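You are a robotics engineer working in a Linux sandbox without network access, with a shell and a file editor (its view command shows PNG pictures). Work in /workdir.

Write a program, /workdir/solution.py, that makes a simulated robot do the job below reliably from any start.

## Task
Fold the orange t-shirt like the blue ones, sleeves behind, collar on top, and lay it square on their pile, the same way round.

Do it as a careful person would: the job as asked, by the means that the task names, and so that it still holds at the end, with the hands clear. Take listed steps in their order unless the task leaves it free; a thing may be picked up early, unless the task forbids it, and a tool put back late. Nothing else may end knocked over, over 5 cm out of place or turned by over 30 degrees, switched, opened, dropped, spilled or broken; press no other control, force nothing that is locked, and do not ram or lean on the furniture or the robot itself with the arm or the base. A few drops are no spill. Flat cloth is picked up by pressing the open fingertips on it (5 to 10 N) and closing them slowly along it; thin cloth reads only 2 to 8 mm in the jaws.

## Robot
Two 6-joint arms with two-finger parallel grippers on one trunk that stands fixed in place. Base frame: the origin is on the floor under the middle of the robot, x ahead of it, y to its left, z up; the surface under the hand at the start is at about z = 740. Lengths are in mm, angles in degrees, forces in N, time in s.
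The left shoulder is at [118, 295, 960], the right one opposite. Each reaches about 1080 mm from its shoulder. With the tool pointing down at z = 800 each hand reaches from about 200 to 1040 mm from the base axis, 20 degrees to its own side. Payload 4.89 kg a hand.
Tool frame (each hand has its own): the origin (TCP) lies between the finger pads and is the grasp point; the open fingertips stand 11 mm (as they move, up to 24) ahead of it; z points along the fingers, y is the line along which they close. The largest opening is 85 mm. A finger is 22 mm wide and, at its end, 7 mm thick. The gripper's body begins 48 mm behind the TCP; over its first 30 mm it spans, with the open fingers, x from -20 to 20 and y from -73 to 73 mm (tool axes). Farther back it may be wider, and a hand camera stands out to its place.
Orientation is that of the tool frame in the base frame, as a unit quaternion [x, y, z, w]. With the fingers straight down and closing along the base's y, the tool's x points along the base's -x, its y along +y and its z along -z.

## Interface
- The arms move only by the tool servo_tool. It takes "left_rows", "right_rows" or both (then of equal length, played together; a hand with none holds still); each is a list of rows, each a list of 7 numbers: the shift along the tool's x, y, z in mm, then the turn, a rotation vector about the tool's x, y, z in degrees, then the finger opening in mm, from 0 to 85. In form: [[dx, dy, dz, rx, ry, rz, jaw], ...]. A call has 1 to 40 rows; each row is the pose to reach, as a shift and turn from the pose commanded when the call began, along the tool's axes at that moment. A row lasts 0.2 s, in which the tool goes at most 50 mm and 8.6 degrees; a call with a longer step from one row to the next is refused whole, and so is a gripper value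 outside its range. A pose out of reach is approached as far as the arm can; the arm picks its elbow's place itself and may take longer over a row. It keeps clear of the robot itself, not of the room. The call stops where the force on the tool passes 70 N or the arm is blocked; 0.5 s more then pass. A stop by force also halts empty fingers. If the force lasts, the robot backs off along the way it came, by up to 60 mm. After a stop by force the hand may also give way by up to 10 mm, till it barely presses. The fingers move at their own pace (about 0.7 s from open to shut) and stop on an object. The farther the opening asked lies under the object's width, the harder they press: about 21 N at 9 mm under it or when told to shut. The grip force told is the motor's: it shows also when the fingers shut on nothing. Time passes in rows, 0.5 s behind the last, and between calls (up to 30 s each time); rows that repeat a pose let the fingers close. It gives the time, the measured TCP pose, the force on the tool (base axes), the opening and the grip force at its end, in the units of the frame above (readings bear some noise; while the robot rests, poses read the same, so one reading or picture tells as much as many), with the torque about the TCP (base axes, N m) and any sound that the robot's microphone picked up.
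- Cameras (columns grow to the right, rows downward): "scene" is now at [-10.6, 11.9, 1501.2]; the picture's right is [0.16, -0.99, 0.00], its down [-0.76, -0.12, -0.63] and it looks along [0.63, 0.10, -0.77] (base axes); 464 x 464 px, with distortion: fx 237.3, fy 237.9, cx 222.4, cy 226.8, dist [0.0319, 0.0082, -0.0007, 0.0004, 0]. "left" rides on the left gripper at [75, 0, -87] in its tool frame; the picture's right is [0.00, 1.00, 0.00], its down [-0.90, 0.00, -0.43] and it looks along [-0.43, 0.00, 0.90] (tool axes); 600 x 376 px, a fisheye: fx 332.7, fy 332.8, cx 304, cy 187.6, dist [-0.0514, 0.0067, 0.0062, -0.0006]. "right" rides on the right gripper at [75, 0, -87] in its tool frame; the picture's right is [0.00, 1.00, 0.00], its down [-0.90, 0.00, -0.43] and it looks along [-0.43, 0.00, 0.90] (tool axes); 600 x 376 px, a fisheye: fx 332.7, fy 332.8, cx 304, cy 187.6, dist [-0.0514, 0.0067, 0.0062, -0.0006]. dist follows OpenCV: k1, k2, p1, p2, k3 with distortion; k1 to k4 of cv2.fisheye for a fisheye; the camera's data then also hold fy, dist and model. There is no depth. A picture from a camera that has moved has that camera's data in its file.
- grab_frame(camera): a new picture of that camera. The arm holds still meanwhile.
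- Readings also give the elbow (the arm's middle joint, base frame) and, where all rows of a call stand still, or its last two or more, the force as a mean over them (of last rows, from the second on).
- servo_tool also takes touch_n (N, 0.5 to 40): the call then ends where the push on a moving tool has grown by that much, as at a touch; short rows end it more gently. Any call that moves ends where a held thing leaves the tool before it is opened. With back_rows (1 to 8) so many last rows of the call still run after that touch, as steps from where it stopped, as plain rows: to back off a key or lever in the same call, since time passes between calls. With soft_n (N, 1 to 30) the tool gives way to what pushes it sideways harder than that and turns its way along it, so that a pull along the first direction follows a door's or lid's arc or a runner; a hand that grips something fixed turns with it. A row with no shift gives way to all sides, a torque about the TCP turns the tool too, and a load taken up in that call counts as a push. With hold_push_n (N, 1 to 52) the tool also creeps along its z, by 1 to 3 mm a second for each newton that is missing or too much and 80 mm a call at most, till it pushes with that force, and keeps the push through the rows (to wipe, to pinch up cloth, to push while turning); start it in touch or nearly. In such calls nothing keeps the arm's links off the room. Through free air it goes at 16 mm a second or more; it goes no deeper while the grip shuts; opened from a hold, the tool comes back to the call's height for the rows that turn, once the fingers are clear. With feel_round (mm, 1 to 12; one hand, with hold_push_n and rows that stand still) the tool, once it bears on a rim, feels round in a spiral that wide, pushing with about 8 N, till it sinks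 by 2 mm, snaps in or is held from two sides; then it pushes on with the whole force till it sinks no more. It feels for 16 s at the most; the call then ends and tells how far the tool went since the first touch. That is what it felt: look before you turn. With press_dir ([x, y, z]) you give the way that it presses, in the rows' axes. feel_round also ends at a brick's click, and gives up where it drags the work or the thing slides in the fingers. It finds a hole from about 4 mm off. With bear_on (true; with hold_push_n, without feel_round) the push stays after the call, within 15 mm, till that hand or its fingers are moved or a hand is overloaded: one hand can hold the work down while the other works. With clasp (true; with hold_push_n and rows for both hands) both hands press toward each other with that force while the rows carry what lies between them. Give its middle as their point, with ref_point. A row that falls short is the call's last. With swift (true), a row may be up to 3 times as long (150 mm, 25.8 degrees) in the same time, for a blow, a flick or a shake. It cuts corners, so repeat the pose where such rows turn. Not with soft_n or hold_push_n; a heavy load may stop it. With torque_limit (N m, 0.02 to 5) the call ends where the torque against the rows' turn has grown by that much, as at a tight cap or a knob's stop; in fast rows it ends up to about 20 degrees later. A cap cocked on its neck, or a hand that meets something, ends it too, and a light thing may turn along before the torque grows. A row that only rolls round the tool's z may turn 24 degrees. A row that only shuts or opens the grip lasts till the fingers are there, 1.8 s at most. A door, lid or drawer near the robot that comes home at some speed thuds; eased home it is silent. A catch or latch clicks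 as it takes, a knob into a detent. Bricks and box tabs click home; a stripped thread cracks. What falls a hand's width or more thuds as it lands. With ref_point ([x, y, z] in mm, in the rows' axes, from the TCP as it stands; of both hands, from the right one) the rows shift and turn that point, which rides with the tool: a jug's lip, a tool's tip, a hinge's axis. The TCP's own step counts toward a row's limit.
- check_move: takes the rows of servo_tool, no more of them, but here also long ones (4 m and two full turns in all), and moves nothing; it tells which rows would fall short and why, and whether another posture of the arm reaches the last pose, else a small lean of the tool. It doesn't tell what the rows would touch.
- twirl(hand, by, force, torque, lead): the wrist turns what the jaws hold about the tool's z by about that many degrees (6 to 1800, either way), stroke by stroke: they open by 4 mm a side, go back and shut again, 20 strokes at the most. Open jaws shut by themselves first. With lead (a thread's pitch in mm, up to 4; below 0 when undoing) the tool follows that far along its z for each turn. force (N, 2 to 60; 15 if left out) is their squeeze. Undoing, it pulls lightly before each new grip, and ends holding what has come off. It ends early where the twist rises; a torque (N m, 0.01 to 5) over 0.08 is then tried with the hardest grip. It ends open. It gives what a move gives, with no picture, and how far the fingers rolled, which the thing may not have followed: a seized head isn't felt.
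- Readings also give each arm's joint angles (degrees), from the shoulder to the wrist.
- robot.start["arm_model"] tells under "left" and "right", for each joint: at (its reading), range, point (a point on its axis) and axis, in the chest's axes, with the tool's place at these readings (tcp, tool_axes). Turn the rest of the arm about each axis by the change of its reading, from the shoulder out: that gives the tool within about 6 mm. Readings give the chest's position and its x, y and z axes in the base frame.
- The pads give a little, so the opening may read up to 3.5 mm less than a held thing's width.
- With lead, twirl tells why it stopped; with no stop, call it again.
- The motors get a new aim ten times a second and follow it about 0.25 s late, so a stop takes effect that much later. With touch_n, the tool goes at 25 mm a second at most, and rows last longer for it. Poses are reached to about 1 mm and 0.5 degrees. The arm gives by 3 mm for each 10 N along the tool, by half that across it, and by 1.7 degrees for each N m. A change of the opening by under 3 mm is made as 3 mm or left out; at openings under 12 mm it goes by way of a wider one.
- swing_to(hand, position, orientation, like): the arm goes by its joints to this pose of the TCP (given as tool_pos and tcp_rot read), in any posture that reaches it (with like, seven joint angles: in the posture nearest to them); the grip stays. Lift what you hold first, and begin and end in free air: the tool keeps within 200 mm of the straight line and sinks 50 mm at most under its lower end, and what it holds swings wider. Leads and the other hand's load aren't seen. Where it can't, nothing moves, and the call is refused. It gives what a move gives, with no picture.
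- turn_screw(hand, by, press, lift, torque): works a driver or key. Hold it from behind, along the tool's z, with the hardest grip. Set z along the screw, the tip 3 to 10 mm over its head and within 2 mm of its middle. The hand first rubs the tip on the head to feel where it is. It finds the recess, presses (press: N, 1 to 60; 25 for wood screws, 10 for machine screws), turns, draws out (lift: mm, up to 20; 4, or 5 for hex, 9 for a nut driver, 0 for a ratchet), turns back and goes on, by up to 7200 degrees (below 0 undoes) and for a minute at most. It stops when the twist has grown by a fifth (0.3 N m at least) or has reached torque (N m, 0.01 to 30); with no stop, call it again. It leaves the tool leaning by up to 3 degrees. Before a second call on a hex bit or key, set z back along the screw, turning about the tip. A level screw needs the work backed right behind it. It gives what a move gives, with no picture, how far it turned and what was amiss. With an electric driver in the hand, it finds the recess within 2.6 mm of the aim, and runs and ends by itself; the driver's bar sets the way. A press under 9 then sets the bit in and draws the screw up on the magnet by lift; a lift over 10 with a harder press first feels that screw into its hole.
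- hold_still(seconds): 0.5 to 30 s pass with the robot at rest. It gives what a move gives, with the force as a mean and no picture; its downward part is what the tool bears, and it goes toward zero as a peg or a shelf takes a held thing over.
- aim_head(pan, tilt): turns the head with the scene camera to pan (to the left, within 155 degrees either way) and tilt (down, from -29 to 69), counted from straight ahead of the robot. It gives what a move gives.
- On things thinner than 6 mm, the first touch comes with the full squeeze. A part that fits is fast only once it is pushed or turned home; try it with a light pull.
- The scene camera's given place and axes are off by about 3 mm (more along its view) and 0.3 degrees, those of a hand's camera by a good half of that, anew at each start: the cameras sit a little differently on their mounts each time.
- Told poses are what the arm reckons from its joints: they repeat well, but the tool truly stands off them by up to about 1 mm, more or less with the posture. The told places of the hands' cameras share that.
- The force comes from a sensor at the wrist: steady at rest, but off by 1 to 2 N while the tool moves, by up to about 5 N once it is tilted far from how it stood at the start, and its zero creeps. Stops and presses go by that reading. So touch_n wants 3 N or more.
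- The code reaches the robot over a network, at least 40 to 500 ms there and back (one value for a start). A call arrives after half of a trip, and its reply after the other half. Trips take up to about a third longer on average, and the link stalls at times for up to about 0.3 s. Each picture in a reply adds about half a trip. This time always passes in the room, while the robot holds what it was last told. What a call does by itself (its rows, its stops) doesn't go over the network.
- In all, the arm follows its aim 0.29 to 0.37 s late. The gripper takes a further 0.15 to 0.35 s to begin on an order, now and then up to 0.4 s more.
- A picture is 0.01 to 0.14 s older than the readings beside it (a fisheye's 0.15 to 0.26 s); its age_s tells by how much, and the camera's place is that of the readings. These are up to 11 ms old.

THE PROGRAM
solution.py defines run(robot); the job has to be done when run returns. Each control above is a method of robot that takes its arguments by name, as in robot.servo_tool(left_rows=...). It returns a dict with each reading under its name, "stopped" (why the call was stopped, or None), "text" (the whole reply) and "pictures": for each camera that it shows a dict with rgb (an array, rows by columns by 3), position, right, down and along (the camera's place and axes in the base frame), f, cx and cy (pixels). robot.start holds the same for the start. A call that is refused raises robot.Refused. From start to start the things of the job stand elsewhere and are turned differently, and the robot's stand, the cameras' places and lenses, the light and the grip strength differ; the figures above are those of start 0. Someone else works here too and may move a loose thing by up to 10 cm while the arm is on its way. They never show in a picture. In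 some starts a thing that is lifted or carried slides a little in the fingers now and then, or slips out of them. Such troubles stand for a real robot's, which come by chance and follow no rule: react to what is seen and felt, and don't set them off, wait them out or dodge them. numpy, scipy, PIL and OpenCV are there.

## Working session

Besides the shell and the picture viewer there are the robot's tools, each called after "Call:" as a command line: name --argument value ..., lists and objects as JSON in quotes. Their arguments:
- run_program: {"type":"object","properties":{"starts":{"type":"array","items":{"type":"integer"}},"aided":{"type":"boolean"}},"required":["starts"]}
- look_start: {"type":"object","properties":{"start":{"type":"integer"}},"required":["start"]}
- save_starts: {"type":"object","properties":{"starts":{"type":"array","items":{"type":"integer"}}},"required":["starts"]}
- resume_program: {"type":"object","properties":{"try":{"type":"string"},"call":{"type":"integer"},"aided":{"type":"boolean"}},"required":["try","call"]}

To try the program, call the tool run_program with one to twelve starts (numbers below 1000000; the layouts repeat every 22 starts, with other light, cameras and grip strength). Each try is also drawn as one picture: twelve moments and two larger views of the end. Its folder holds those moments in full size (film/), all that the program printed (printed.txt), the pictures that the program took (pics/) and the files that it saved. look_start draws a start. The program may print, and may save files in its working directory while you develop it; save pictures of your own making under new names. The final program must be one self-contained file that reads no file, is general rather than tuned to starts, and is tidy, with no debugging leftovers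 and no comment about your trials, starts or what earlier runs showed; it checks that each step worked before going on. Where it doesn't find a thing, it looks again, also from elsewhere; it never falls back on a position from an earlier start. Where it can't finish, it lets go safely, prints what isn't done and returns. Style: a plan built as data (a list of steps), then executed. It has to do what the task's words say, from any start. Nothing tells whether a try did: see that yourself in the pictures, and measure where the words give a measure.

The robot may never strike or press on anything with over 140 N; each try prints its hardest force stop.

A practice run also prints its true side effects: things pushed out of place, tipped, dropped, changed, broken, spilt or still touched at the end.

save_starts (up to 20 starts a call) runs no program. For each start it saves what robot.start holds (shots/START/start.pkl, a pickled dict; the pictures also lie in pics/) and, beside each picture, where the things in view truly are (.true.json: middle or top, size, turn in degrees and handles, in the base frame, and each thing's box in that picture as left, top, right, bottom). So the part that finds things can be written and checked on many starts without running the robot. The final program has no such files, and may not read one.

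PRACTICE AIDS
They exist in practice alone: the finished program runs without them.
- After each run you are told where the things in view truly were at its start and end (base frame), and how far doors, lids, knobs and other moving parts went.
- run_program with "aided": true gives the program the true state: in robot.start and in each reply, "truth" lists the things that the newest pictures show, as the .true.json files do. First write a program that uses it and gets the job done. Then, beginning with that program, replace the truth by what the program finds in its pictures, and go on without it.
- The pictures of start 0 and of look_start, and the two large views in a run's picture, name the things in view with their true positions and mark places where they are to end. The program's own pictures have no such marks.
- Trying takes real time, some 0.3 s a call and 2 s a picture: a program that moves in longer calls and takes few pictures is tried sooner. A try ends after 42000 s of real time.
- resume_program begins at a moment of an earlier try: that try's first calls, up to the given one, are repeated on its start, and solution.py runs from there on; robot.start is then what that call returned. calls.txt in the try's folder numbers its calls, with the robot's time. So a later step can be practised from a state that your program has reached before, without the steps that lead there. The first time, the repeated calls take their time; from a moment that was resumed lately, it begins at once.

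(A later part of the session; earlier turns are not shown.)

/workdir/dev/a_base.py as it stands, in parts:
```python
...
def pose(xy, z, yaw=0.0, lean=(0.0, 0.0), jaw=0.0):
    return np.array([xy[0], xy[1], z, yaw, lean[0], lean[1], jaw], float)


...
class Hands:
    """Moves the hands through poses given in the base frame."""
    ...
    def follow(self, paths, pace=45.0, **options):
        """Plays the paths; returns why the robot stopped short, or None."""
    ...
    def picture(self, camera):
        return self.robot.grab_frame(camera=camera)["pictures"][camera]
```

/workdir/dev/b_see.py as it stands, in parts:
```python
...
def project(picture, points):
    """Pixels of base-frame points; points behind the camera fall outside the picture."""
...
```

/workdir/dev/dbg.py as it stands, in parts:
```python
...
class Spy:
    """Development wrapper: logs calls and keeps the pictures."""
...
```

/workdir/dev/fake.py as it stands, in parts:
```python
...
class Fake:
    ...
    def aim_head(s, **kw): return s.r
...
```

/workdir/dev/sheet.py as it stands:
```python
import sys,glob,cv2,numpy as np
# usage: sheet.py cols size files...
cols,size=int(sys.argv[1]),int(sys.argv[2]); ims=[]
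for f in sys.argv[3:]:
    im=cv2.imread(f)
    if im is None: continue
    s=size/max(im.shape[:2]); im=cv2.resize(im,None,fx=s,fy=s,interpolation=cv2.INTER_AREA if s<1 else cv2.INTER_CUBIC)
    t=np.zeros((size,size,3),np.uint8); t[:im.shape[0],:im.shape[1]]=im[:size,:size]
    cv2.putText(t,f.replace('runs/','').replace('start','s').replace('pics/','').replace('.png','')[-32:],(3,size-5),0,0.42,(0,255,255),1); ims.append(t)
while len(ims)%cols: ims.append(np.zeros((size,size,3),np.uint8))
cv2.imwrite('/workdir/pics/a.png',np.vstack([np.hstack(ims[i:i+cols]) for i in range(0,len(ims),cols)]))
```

View /workdir/pics/a.png

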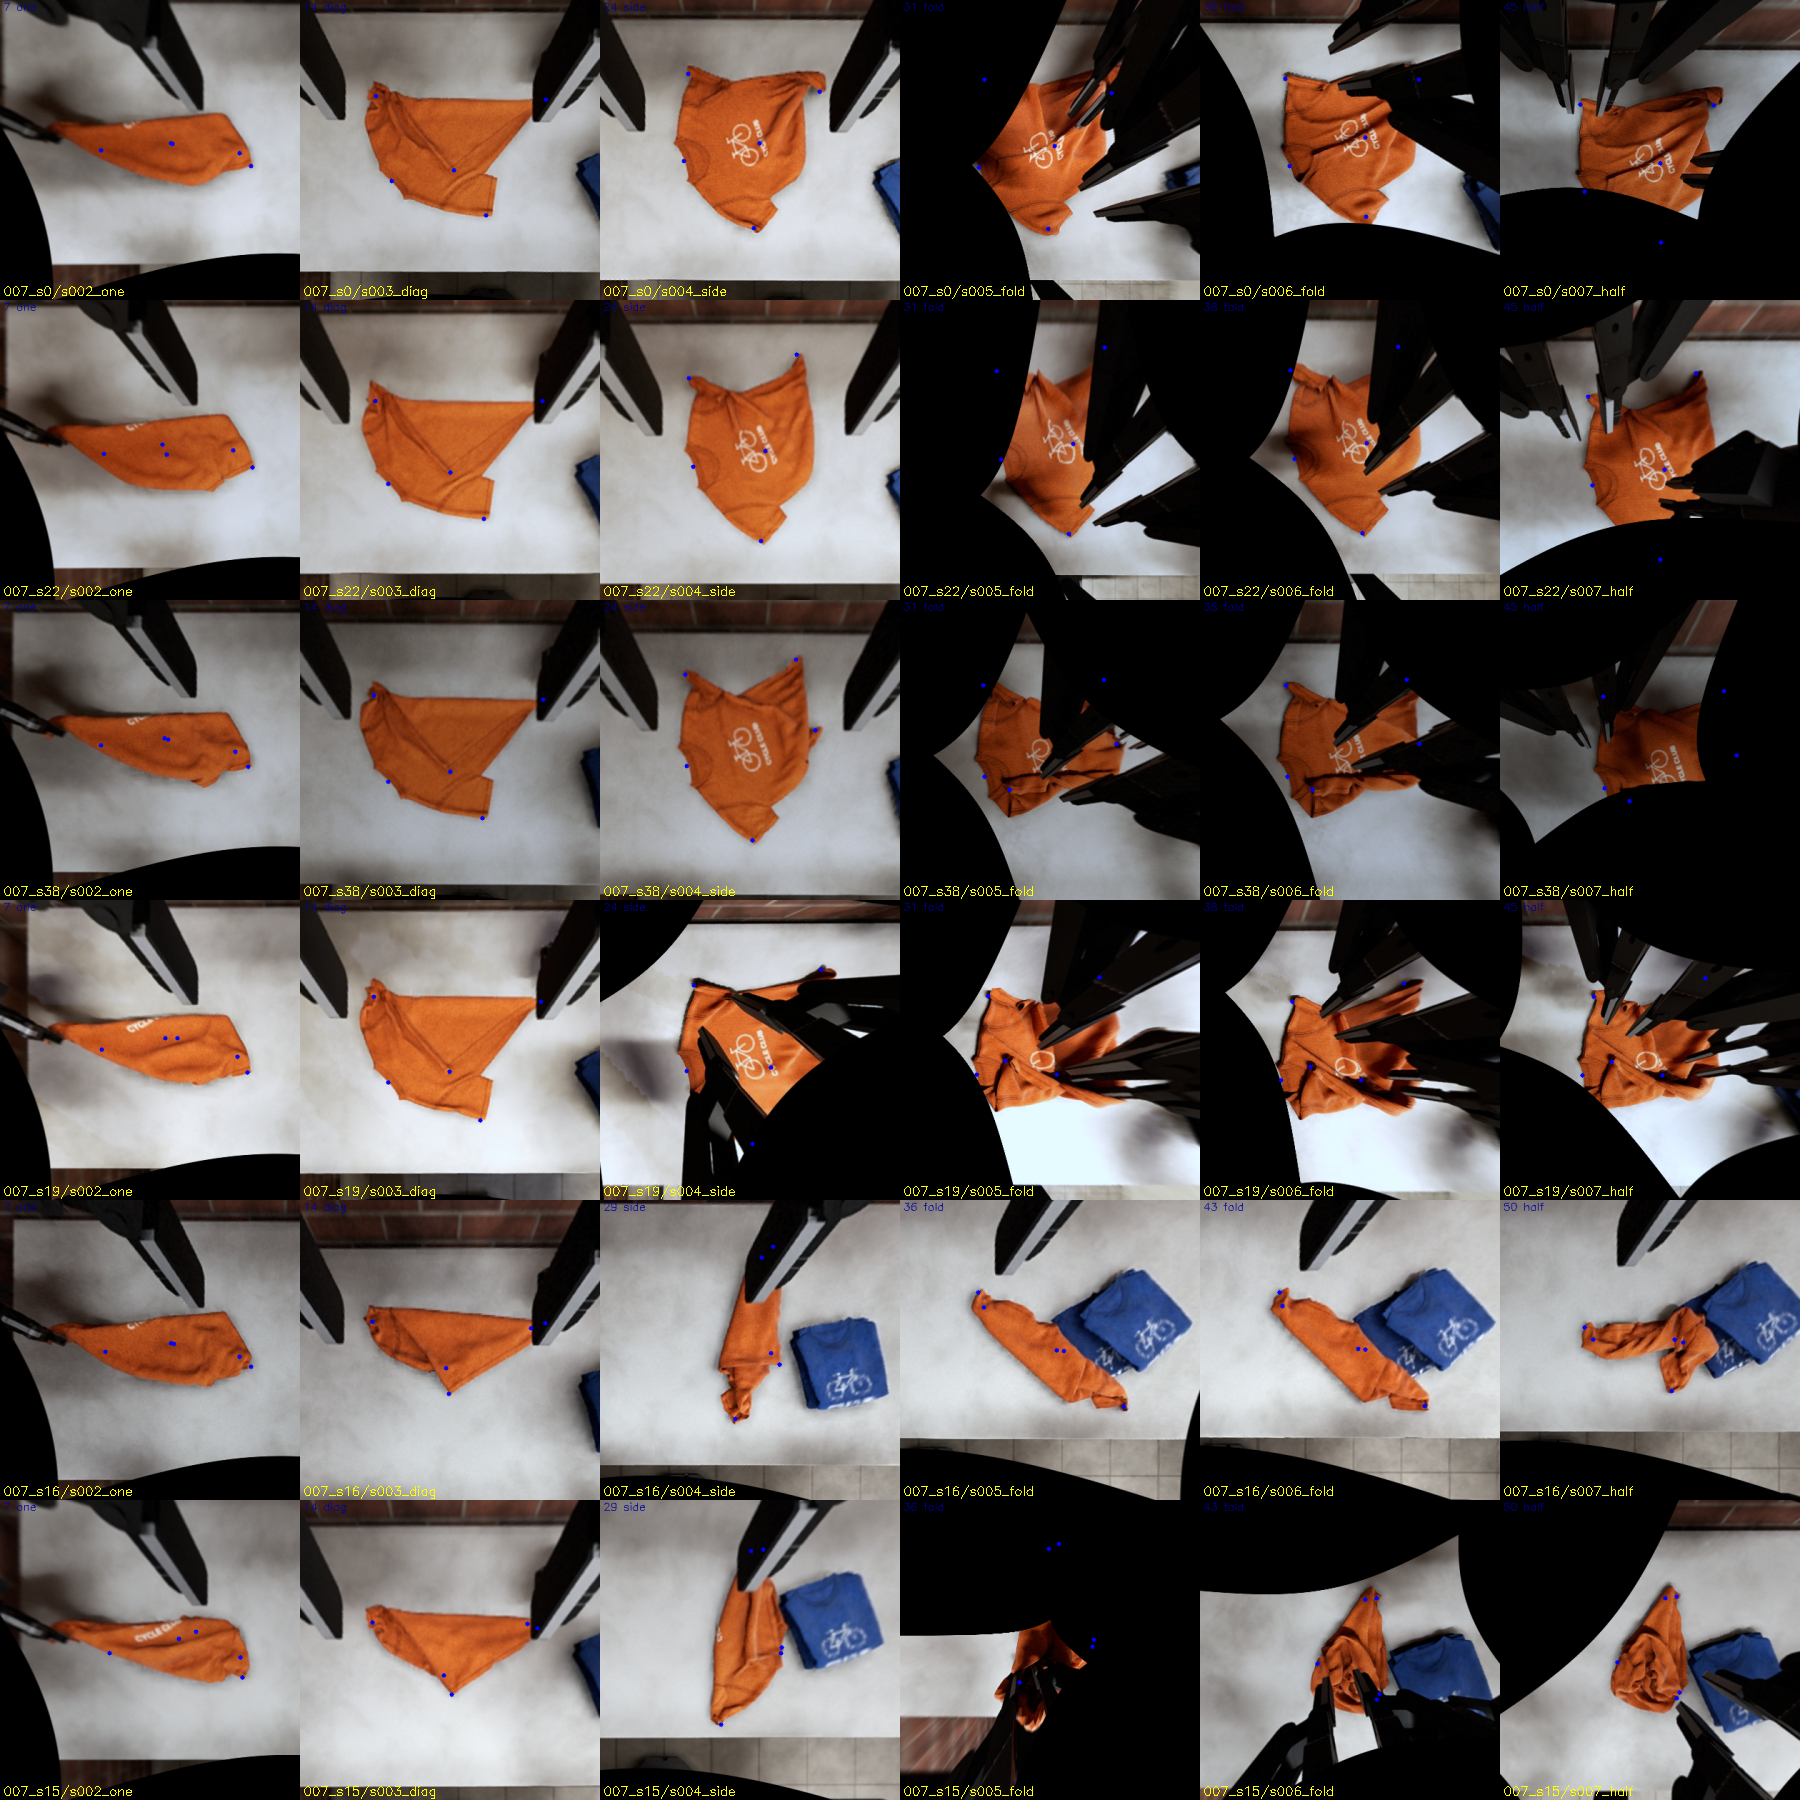

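```bash
cd /workdir; grep -v -E 'truth|pic' runs/007_start38/log.txt | cut -c1-230 | sed -n '2,32p'; python3 dev/sheet.py 5 310 $(for i in 7 29 1 12 21 11; do ls runs/007_start$i/s0*.png | tail -5; done)
```

```text
#1 1s t=1.8 n=4 l[483,14,1174] F[0.0,-0.1,0.0] w85.3 r[329,-419,1224] F[0.4,-0.1,-0.8] w85.3 
#3 17s t=4.6 n=7 l[537,97,764] F[-0.7,-0.1,4.5] w40.3 
#4 60s t=6.3 n=2 l[538,97,766] F[0.1,0.3,8.5] w4.3 
#5 244s t=13.6 n=27 l[685,464,863] F[-0.3,-0.5,-0.6] w4.3 
#6 304s t=16.2 n=4 r[554,-36,1175] F[0.2,-0.2,-0.2] w85.3 
#8 369s t=19.1 n=7 r[644,51,764] F[0.2,-1.4,4.5] w40.3 
#9 495s t=25.2 n=2 r[644,52,766] F[0.2,0.6,8.0] w3.6 
#10 551s t=27.9 n=9 l[454,410,1134] F[0.6,-2.6,-0.8] w4.3 r[454,-80,1134] F[0.3,1.0,-0.7] w3.2 
   gap 482.8 1.8
#12 643s t=32.3 n=11 l[854,408,776] F[-0.7,-1.9,0.6] w4.3 r[853,-74,775] F[0.0,0.3,0.0] w3.2 
#13 697s t=35.4 n=10 l[462,207,1264] F[-0.5,-0.1,-0.3] w85.3 
#15 748s t=38.4 n=8 l[537,97,764] F[-1.4,0.0,5.8] w40.7 
#16 869s t=44.5 n=2 l[538,97,766] F[-0.2,-1.1,9.2] w4.3 
#17 935s t=48.1 n=13 l[384,327,1283] F[-0.6,-0.3,-0.7] w4.0 r[383,5,1284] F[0.3,-0.1,-0.5] w2.5 
#18 953s t=49.3 n=1 l[385,341,1283] F[-0.3,-1.0,-0.7] w4.0 r[384,-9,1284] F[0.3,0.4,-0.7] w2.5 
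#19 972s t=50.4 n=1 l[384,356,1284] F[-0.2,-1.3,-0.8] w4.0 r[384,-24,1284] F[0.3,1.2,-0.5] w2.5 
#20 991s t=51.5 n=1 l[384,370,1284] F[0.4,-3.1,-0.8] w4.3 r[384,-38,1284] F[-0.5,2.7,-0.5] w2.5 
   gap 398.4 2.9000000000000004
#22 1089s t=55.8 n=15 l[933,368,776] F[-0.8,-2.2,0.2] w4.3 r[929,-35,775] F[0.4,2.1,-0.6] w2.5 
#23 1122s t=60.0 n=11 l[464,206,1264] F[0.1,-0.2,-0.1] w85.3 r[464,-135,1263] F[0.4,-0.2,-0.2] w85.3 
   best -79.93943027025728
#25 1137s t=63.5 n=10 l[499,194,765] F[-1.8,0.8,9.9] w34.6 r[795,38,767] F[0.3,0.1,9.3] w34.6 
#26 1173s t=65.5 n=2 l[499,194,766] F[0.1,-0.1,5.5] w3.6 r[796,38,768] F[0.9,1.0,9.3] w4.3 
   margin -79.93943027025728
#27 1229s t=68.4 n=15 l[664,292,884] F[-0.2,0.6,-0.8] w3.6 r[783,31,793] F[0.0,-1.2,0.0] w4.0  right hand out of reach, approached as far as the arm can: row 9 (row 9: joint 3 at its end (1 is at the shoulder); short by 3.0 mm and
   margin -68.06418472567782
#30 1268s t=71.8 n=10 l[675,298,917] F[0.4,0.5,-1.0] w24.5 r[783,31,799] F[-0.2,-1.0,-0.1] w24.1  right hand out of reach, approached as far as the arm can: row 2 (row 2: joint 3 at its end (1 is at the shoulder); short by 30.0 mm
   best -105.5937983647841
   margin -105.5937983647841
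#32 1274s t=73.5 n=13 l[704,306,912] F[0.2,0.5,-0.9] w24.5 r[788,30,802] F[-0.3,-0.8,0.5] w24.1  right hand out of reach, approached as far as the arm can: row 1 (row 1: joint 3 at its end (1 is at the shoulder); short by 16.0 mm 
   margin -93.15224584041084
```

View /workdir/pics/a.png

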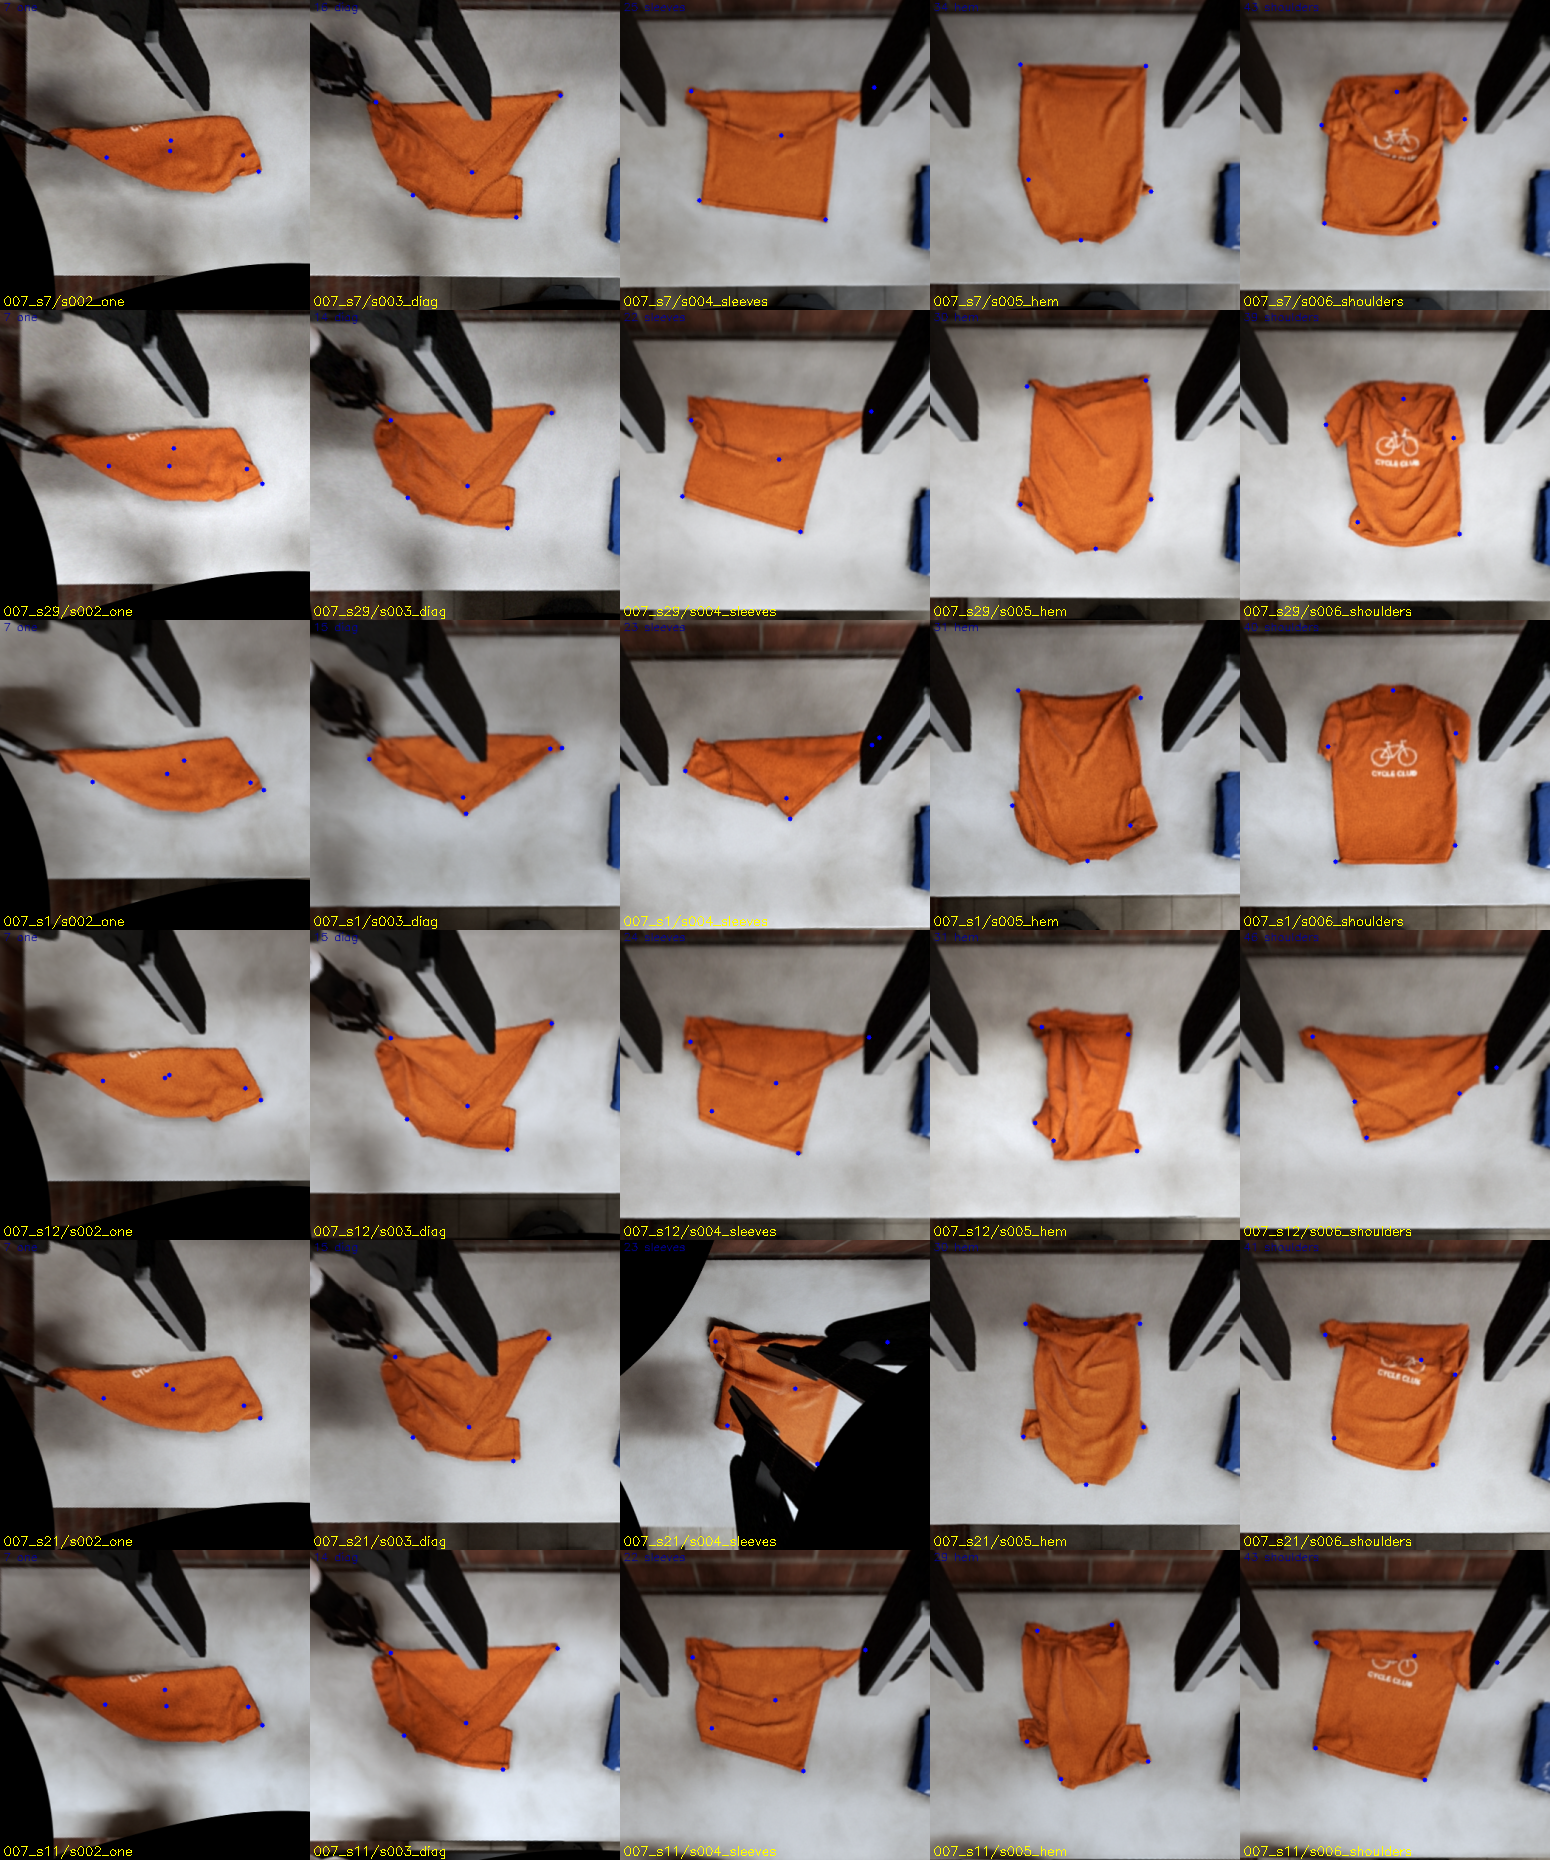

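```bash
cd /workdir
cat > dev/m1.py <<'EOF'
exec(open('/workdir/dev/a_base.py').read()+open('/workdir/dev/b_see.py').read())
import pickle
ims=[]
for f in ('007_start22/f024','007_start38/f024','007_start0/f014','007_start7/f022'):
    p,t=pickle.load(open(f'/workdir/runs/{f}.pkl','rb')); t=[x for x in t if 'orange' in x['name']][0]
    K=np.array(t['own_corners']+[t['neck']])[:,:2]
    print(f,t['top_z'],np.round(np.linalg.norm(K[:,None]-K,axis=2)).astype(int).tolist())
    c=np.array(t['centre'][:2])
    X,Y=np.meshgrid(c[0]+np.arange(300,-300,-.75),c[1]+np.arange(300,-300,-.75),indexing='ij')
    im=cv2.remap(p['rgb'],project(p,np.dstack([X,Y,X*0+743])),None,cv2.INTER_CUBIC)
    for k in K: cv2.circle(im,(int((c[1]+300-k[1])/.75),int((c[0]+300-k[0])/.75)),3,(0,0,255),-1)
    ims.append(im)
cv2.imwrite('/workdir/pics/a.png',np.vstack([np.hstack(ims[:2]),np.hstack(ims[2:])])[:,:,::-1])
EOF
python3 dev/m1.py
```

```text
007_start22/f024 770.0 [[0, 284, 296, 251, 208], [284, 0, 309, 530, 428], [296, 309, 0, 497, 248], [251, 530, 497, 0, 281], [208, 428, 248, 281, 0]]
007_start38/f024 781.0 [[0, 205, 398, 356, 373], [205, 0, 314, 521, 426], [398, 314, 0, 502, 255], [356, 521, 502, 0, 279], [373, 426, 255, 279, 0]]
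007_start0/f014 785.0 [[0, 324, 155, 301, 178], [324, 0, 364, 475, 488], [155, 364, 0, 454, 282], [301, 475, 454, 0, 243], [178, 488, 282, 243, 0]]
007_start7/f022 1208.0 [[0, 324, 466, 41, 211], [324, 0, 142, 365, 116], [466, 142, 0, 507, 258], [41, 365, 507, 0, 251], [211, 116, 258, 251, 0]]
```

View /workdir/pics/a.png

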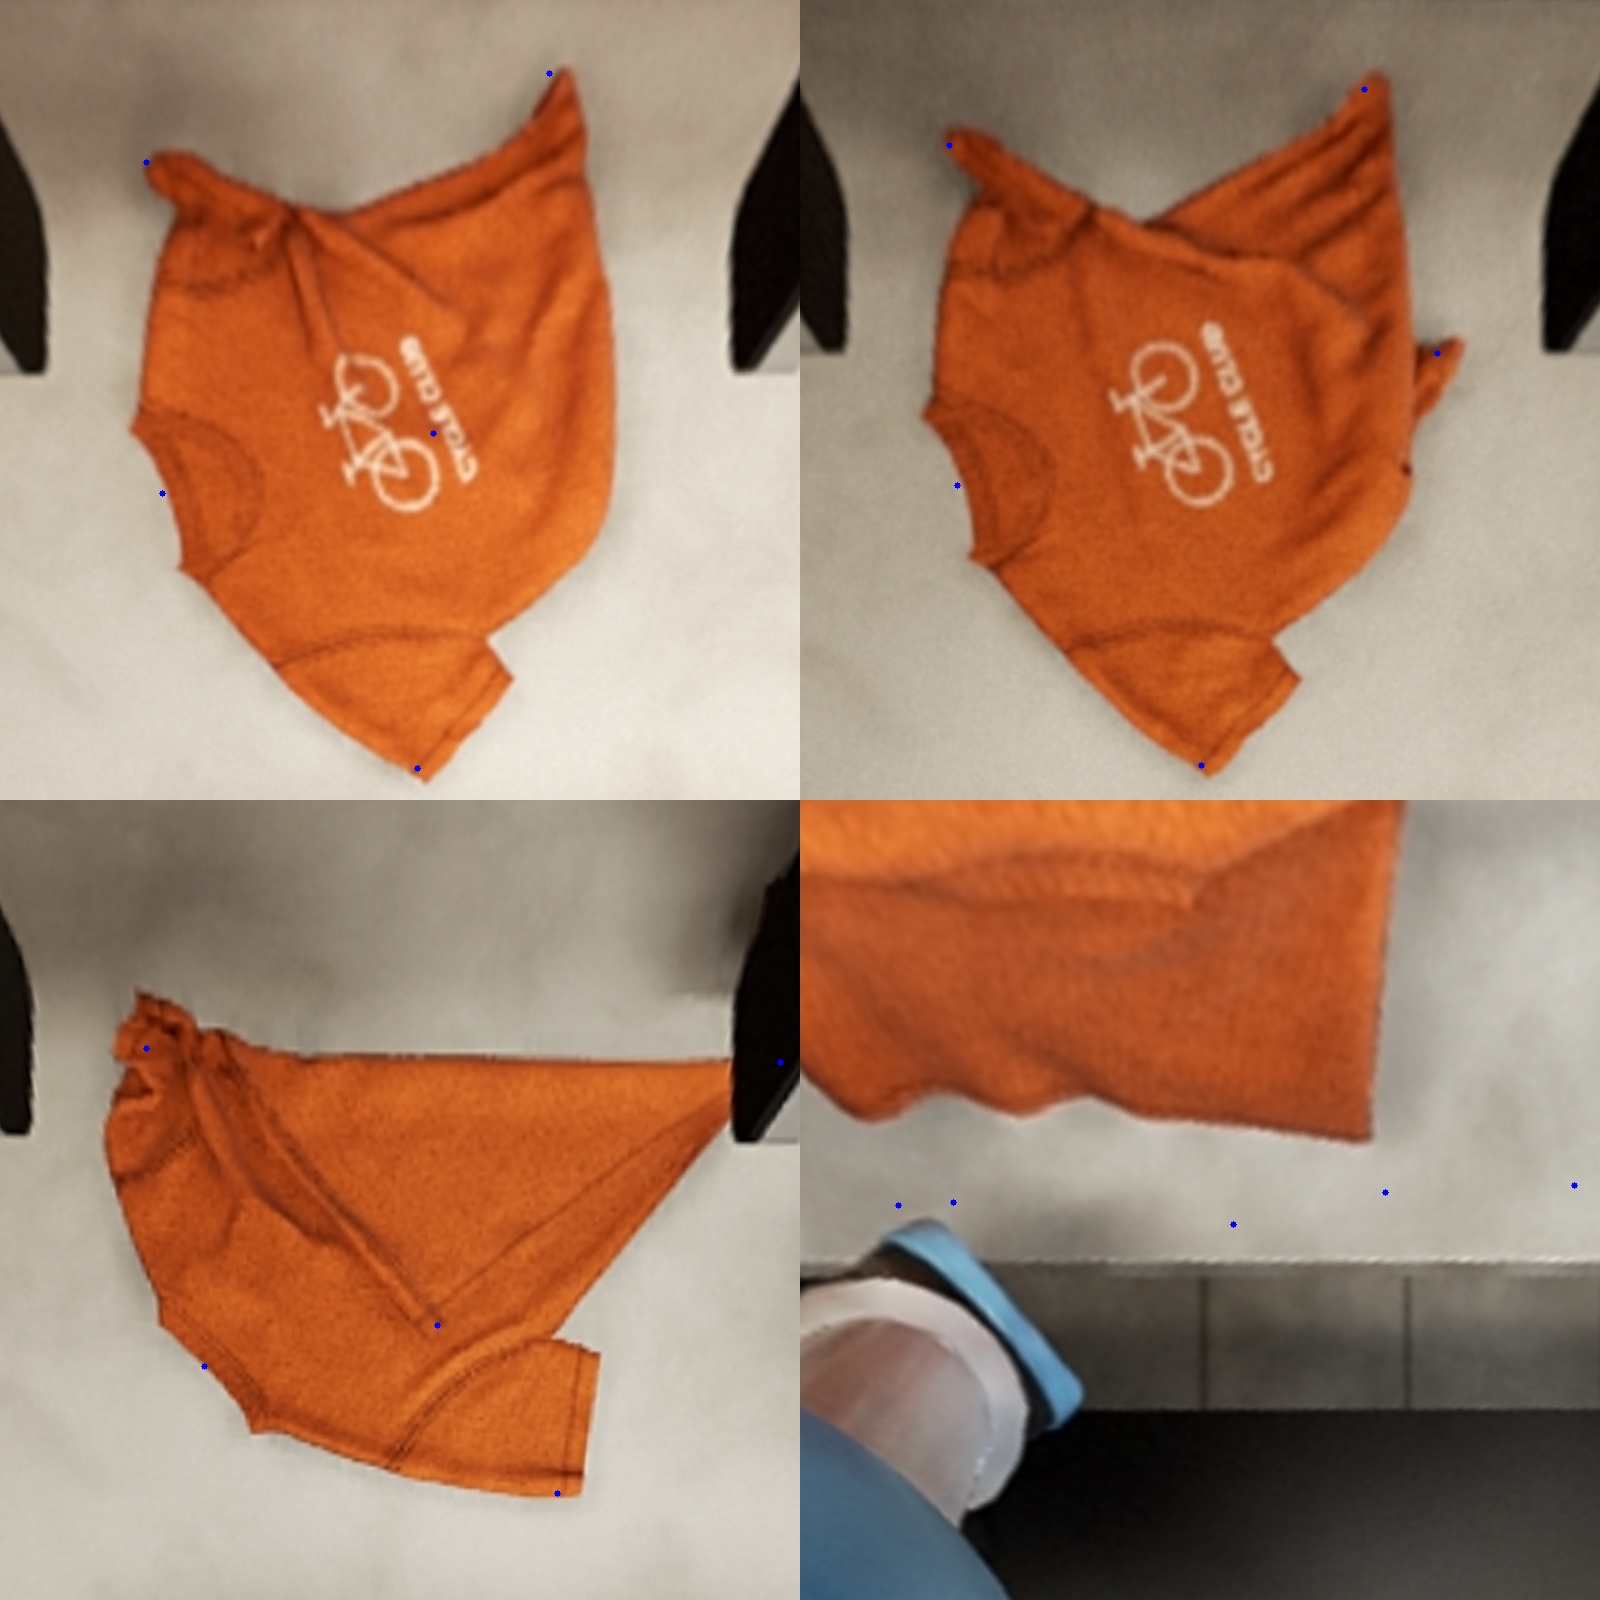

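```bash
cd /workdir/dev
cat > e5.py <<'EOF'
def run(robot):
    robot = Spy(robot); H = Hands(robot)
    H.follow({"left": [pose((300, 190), 1290, 0, (6, 0), 85)], "right": [pose((300, -230), 1290, 0, (6, 0), 85)]}, 110)
    H.picture("left"); H.picture("right")
    robot.aim_head(pan=0, tilt=50)
    H.picture("scene")
    _pickle.dump(H.at, open("at.pkl", "wb"))
EOF
cat a_base.py b_see.py dbg.py e5.py > ../solution.py
cat > m2.py <<'EOF'
exec(open('/workdir/dev/a_base.py').read()+open('/workdir/dev/b_see.py').read())
import pickle
def hit(p,px,fix,val,g):
    def f(v):
        q=np.insert(v,fix,val); return (project(p,q.astype(float))-px).astype(float)
    return np.insert(optimize.least_squares(f,g,diff_step=1e-3).x,fix,val).round()
p=pickle.load(open('/workdir/shots/9/start.pkl','rb'))['pictures']['scene']
print('bracket foot',hit(p,[219,114],0,1235,[300,1300.]),'shelf back end',hit(p,[378,93],0,1235,[-300,1300.]))
for x in (1000,1050,1100): print('shelf front',hit(p,[188,90],0,x,[300,1300.]),hit(p,[392,87],0,x,[-300,1300.]))
p,_=pickle.load(open('/workdir/runs/005_start0/f002_left.pkl','rb'))
print('wall foot',hit(p,[478,30],2,0,[300,900.]),'table corner',hit(p,[556,79],2,740,[300,900.]))
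p=pickle.load(open('/workdir/shots/6/start.pkl','rb'))['pictures']['scene']
for z in (740,797): print('plate',hit(p,[388,354],2,z,[100,-300.]),hit(p,[200,331],2,z,[100,-300.]),'base foot',hit(p,[310,318],2,z,[100,-300.]))
EOF
python3 m2.py
```

```text
bracket foot [1235.  277. 1398.] shelf back end [1235. -537. 1480.]
shelf front [1000.  378. 1510.] [1000. -469. 1502.]
shelf front [1050.  396. 1509.] [1050. -494. 1502.]
shelf front [1100.  415. 1509.] [1100. -518. 1501.]
wall foot [199. 981.   0.] table corner [338. 817. 740.]
plate [-124. -583.  740.] [149.   4. 740.] base foot [  48. -409.  740.]
plate [-116. -542.  797.] [136.   2. 797.] base foot [  44. -381.  797.]
```

Call:
run_program --starts '[2,4,5,8,10,14,19,32,35]' --aided true

```text
start 2: the program ran to its end; ended at 6 s after 5 calls; force stops 0; side effects: none; picture: runs/008_start2/film.png
truly, at the start (base frame, mm): orange t-shirt middle [803.0, -32.0, 770.0], its own corners (two of the hem, then the upper outer ends) [[737.0, 14.0, 742.0], [782.0, -55.0, 745.0], [762.0, -108.0, 741.0], [781.0, 71.0, 741.0]], the middle of its top edge [887.0, -89.0, 749.0], 18% lying open; folded blue t-shirt middle [790.0, -470.0, 771.0], turned -65.0 degrees; folded blue t-shirt middle [798.0, -462.0, 750.0], turned -67.0 degrees
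truly, at the end (base frame, mm): orange t-shirt middle [803.0, -32.0, 770.0], its own corners (two of the hem, then the upper outer ends) [[737.0, 14.0, 742.0], [782.0, -55.0, 745.0], [762.0, -108.0, 741.0], [781.0, 71.0, 741.0]], the middle of its top edge [887.0, -89.0, 749.0], 18% lying open

start 4: the program ran to its end; ended at 4 s after 5 calls; force stops 0; side effects: none; picture: runs/008_start4/film.png
truly, at the start (base frame, mm): orange t-shirt middle [731.0, 29.0, 770.0], its own corners (two of the hem, then the upper outer ends) [[653.0, 46.0, 742.0], [721.0, -1.0, 745.0], [723.0, -57.0, 741.0], [672.0, 116.0, 741.0]], the middle of its top edge [831.0, 8.0, 749.0], 18% lying open; folded blue t-shirt middle [687.0, -360.0, 771.0], turned -72.0 degrees; folded blue t-shirt middle [696.0, -347.0, 750.0], turned -75.0 degrees
truly, at the end (base frame, mm): orange t-shirt middle [731.0, 29.0, 770.0], its own corners (two of the hem, then the upper outer ends) [[653.0, 46.0, 742.0], [721.0, -1.0, 745.0], [723.0, -57.0, 741.0], [672.0, 116.0, 741.0]], the middle of its top edge [831.0, 8.0, 749.0], 18% lying open

start 5: the program ran to its end; ended at 4 s after 5 calls; force stops 0; side effects: none; picture: runs/008_start5/film.png
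truly, at the start (base frame, mm): orange t-shirt middle [439.0, 38.0, 770.0], its own corners (two of the hem, then the upper outer ends) [[359.0, 49.0, 742.0], [431.0, 8.0, 745.0], [437.0, -49.0, 741.0], [373.0, 120.0, 741.0]], the middle of its top edge [540.0, 25.0, 749.0], 18% lying open; folded blue t-shirt middle [366.0, -359.0, 771.0], turned -75.0 degrees; folded blue t-shirt middle [376.0, -346.0, 750.0], turned -77.0 degrees
truly, at the end (base frame, mm): orange t-shirt middle [439.0, 38.0, 770.0], its own corners (two of the hem, then the upper outer ends) [[359.0, 49.0, 742.0], [431.0, 8.0, 745.0], [437.0, -49.0, 741.0], [373.0, 120.0, 741.0]], the middle of its top edge [540.0, 25.0, 749.0], 18% lying open

start 8: the program ran to its end; ended at 5 s after 5 calls; force stops 0; side effects: none; picture: runs/008_start8/film.png
truly, at the start (base frame, mm): orange t-shirt middle [434.0, -236.0, 770.0], its own corners (two of the hem, then the upper outer ends) [[354.0, -245.0, 742.0], [434.0, -267.0, 745.0], [454.0, -320.0, 741.0], [350.0, -173.0, 741.0]], the middle of its top edge [535.0, -223.0, 749.0], 18% lying open; folded blue t-shirt middle [428.0, -498.0, 771.0], turned -92.0 degrees; folded blue t-shirt middle [437.0, -497.0, 750.0], turned -95.0 degrees
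truly, at the end (base frame, mm): orange t-shirt middle [434.0, -236.0, 770.0], its own corners (two of the hem, then the upper outer ends) [[354.0, -245.0, 742.0], [434.0, -267.0, 745.0], [454.0, -320.0, 741.0], [350.0, -173.0, 741.0]], the middle of its top edge [535.0, -223.0, 749.0], 18% lying open

start 10: the program ran to its end; ended at 4 s after 5 calls; force stops 0; side effects: none; picture: runs/008_start10/film.png
truly, at the start (base frame, mm): orange t-shirt middle [741.0, -318.0, 770.0], its own corners (two of the hem, then the upper outer ends) [[711.0, -243.0, 742.0], [711.0, -326.0, 745.0], [665.0, -359.0, 741.0], [779.0, -220.0, 741.0]], the middle of its top edge [781.0, -411.0, 749.0], 17% lying open; folded blue t-shirt middle [532.0, -528.0, 771.0], turned -151.0 degrees; folded blue t-shirt middle [539.0, -535.0, 750.0], turned -154.0 degrees
truly, at the end (base frame, mm): orange t-shirt middle [741.0, -318.0, 770.0], its own corners (two of the hem, then the upper outer ends) [[711.0, -243.0, 742.0], [711.0, -326.0, 745.0], [665.0, -359.0, 741.0], [779.0, -220.0, 741.0]], the middle of its top edge [781.0, -411.0, 749.0], 17% lying open

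start 14: the program ran to its end; ended at 6 s after 5 calls; force stops 0; side effects: none; picture: runs/008_start14/film.png
truly, at the start (base frame, mm): orange t-shirt middle [803.0, -79.0, 770.0], its own corners (two of the hem, then the upper outer ends) [[729.0, -49.0, 742.0], [789.0, -106.0, 745.0], [781.0, -163.0, 741.0], [759.0, 16.0, 741.0]], the middle of its top edge [899.0, -116.0, 749.0], 18% lying open; folded blue t-shirt middle [805.0, -302.0, 771.0], turned -85.0 degrees; folded blue t-shirt middle [818.0, -294.0, 750.0], turned -87.0 degrees
truly, at the end (base frame, mm): orange t-shirt middle [803.0, -79.0, 770.0], its own corners (two of the hem, then the upper outer ends) [[729.0, -49.0, 742.0], [789.0, -106.0, 745.0], [781.0, -163.0, 741.0], [759.0, 16.0, 741.0]], the middle of its top edge [899.0, -116.0, 749.0], 18% lying open

start 19: the program ran to its end; ended at 5 s after 5 calls; force stops 0; side effects: none; picture: runs/008_start19/film.png
truly, at the start (base frame, mm): orange t-shirt middle [634.0, -26.0, 770.0], its own corners (two of the hem, then the upper outer ends) [[562.0, 8.0, 742.0], [618.0, -52.0, 745.0], [607.0, -108.0, 741.0], [596.0, 71.0, 741.0]], the middle of its top edge [727.0, -68.0, 749.0], 18% lying open; folded blue t-shirt middle [630.0, -305.0, 771.0], turned -62.0 degrees; folded blue t-shirt middle [637.0, -296.0, 750.0], turned -65.0 degrees
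truly, at the end (base frame, mm): orange t-shirt middle [634.0, -26.0, 770.0], its own corners (two of the hem, then the upper outer ends) [[562.0, 8.0, 742.0], [618.0, -52.0, 745.0], [607.0, -108.0, 741.0], [596.0, 71.0, 741.0]], the middle of its top edge [727.0, -68.0, 749.0], 18% lying open

start 32: the program ran to its end; ended at 5 s after 5 calls; force stops 0; side effects: none; picture: runs/008_start32/film.png
truly, at the start (base frame, mm): orange t-shirt middle [741.0, -317.0, 770.0], its own corners (two of the hem, then the upper outer ends) [[711.0, -243.0, 742.0], [711.0, -326.0, 745.0], [665.0, -359.0, 741.0], [779.0, -219.0, 741.0]], the middle of its top edge [781.0, -411.0, 749.0], 17% lying open; folded blue t-shirt middle [533.0, -528.0, 771.0], turned -151.0 degrees; folded blue t-shirt middle [539.0, -535.0, 750.0], turned -154.0 degrees
truly, at the end (base frame, mm): orange t-shirt middle [741.0, -317.0, 770.0], its own corners (two of the hem, then the upper outer ends) [[711.0, -243.0, 742.0], [711.0, -326.0, 745.0], [665.0, -359.0, 741.0], [779.0, -219.0, 741.0]], the middle of its top edge [781.0, -411.0, 749.0], 17% lying open

start 35: the program ran to its end; ended at 3 s after 5 calls; force stops 0; side effects: none; picture: runs/008_start35/film.png
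truly, at the start (base frame, mm): orange t-shirt middle [448.0, 173.0, 770.0], its own corners (two of the hem, then the upper outer ends) [[369.0, 161.0, 742.0], [449.0, 142.0, 745.0], [471.0, 90.0, 741.0], [362.0, 233.0, 741.0]], the middle of its top edge [549.0, 190.0, 749.0], 18% lying open; folded blue t-shirt middle [398.0, -241.0, 771.0], turned -115.0 degrees; folded blue t-shirt middle [408.0, -237.0, 750.0], turned -117.0 degrees
truly, at the end (base frame, mm): orange t-shirt middle [448.0, 173.0, 770.0], its own corners (two of the hem, then the upper outer ends) [[369.0, 161.0, 742.0], [449.0, 142.0, 745.0], [471.0, 90.0, 741.0], [362.0, 233.0, 741.0]], the middle of its top edge [549.0, 190.0, 749.0], 18% lying open
```

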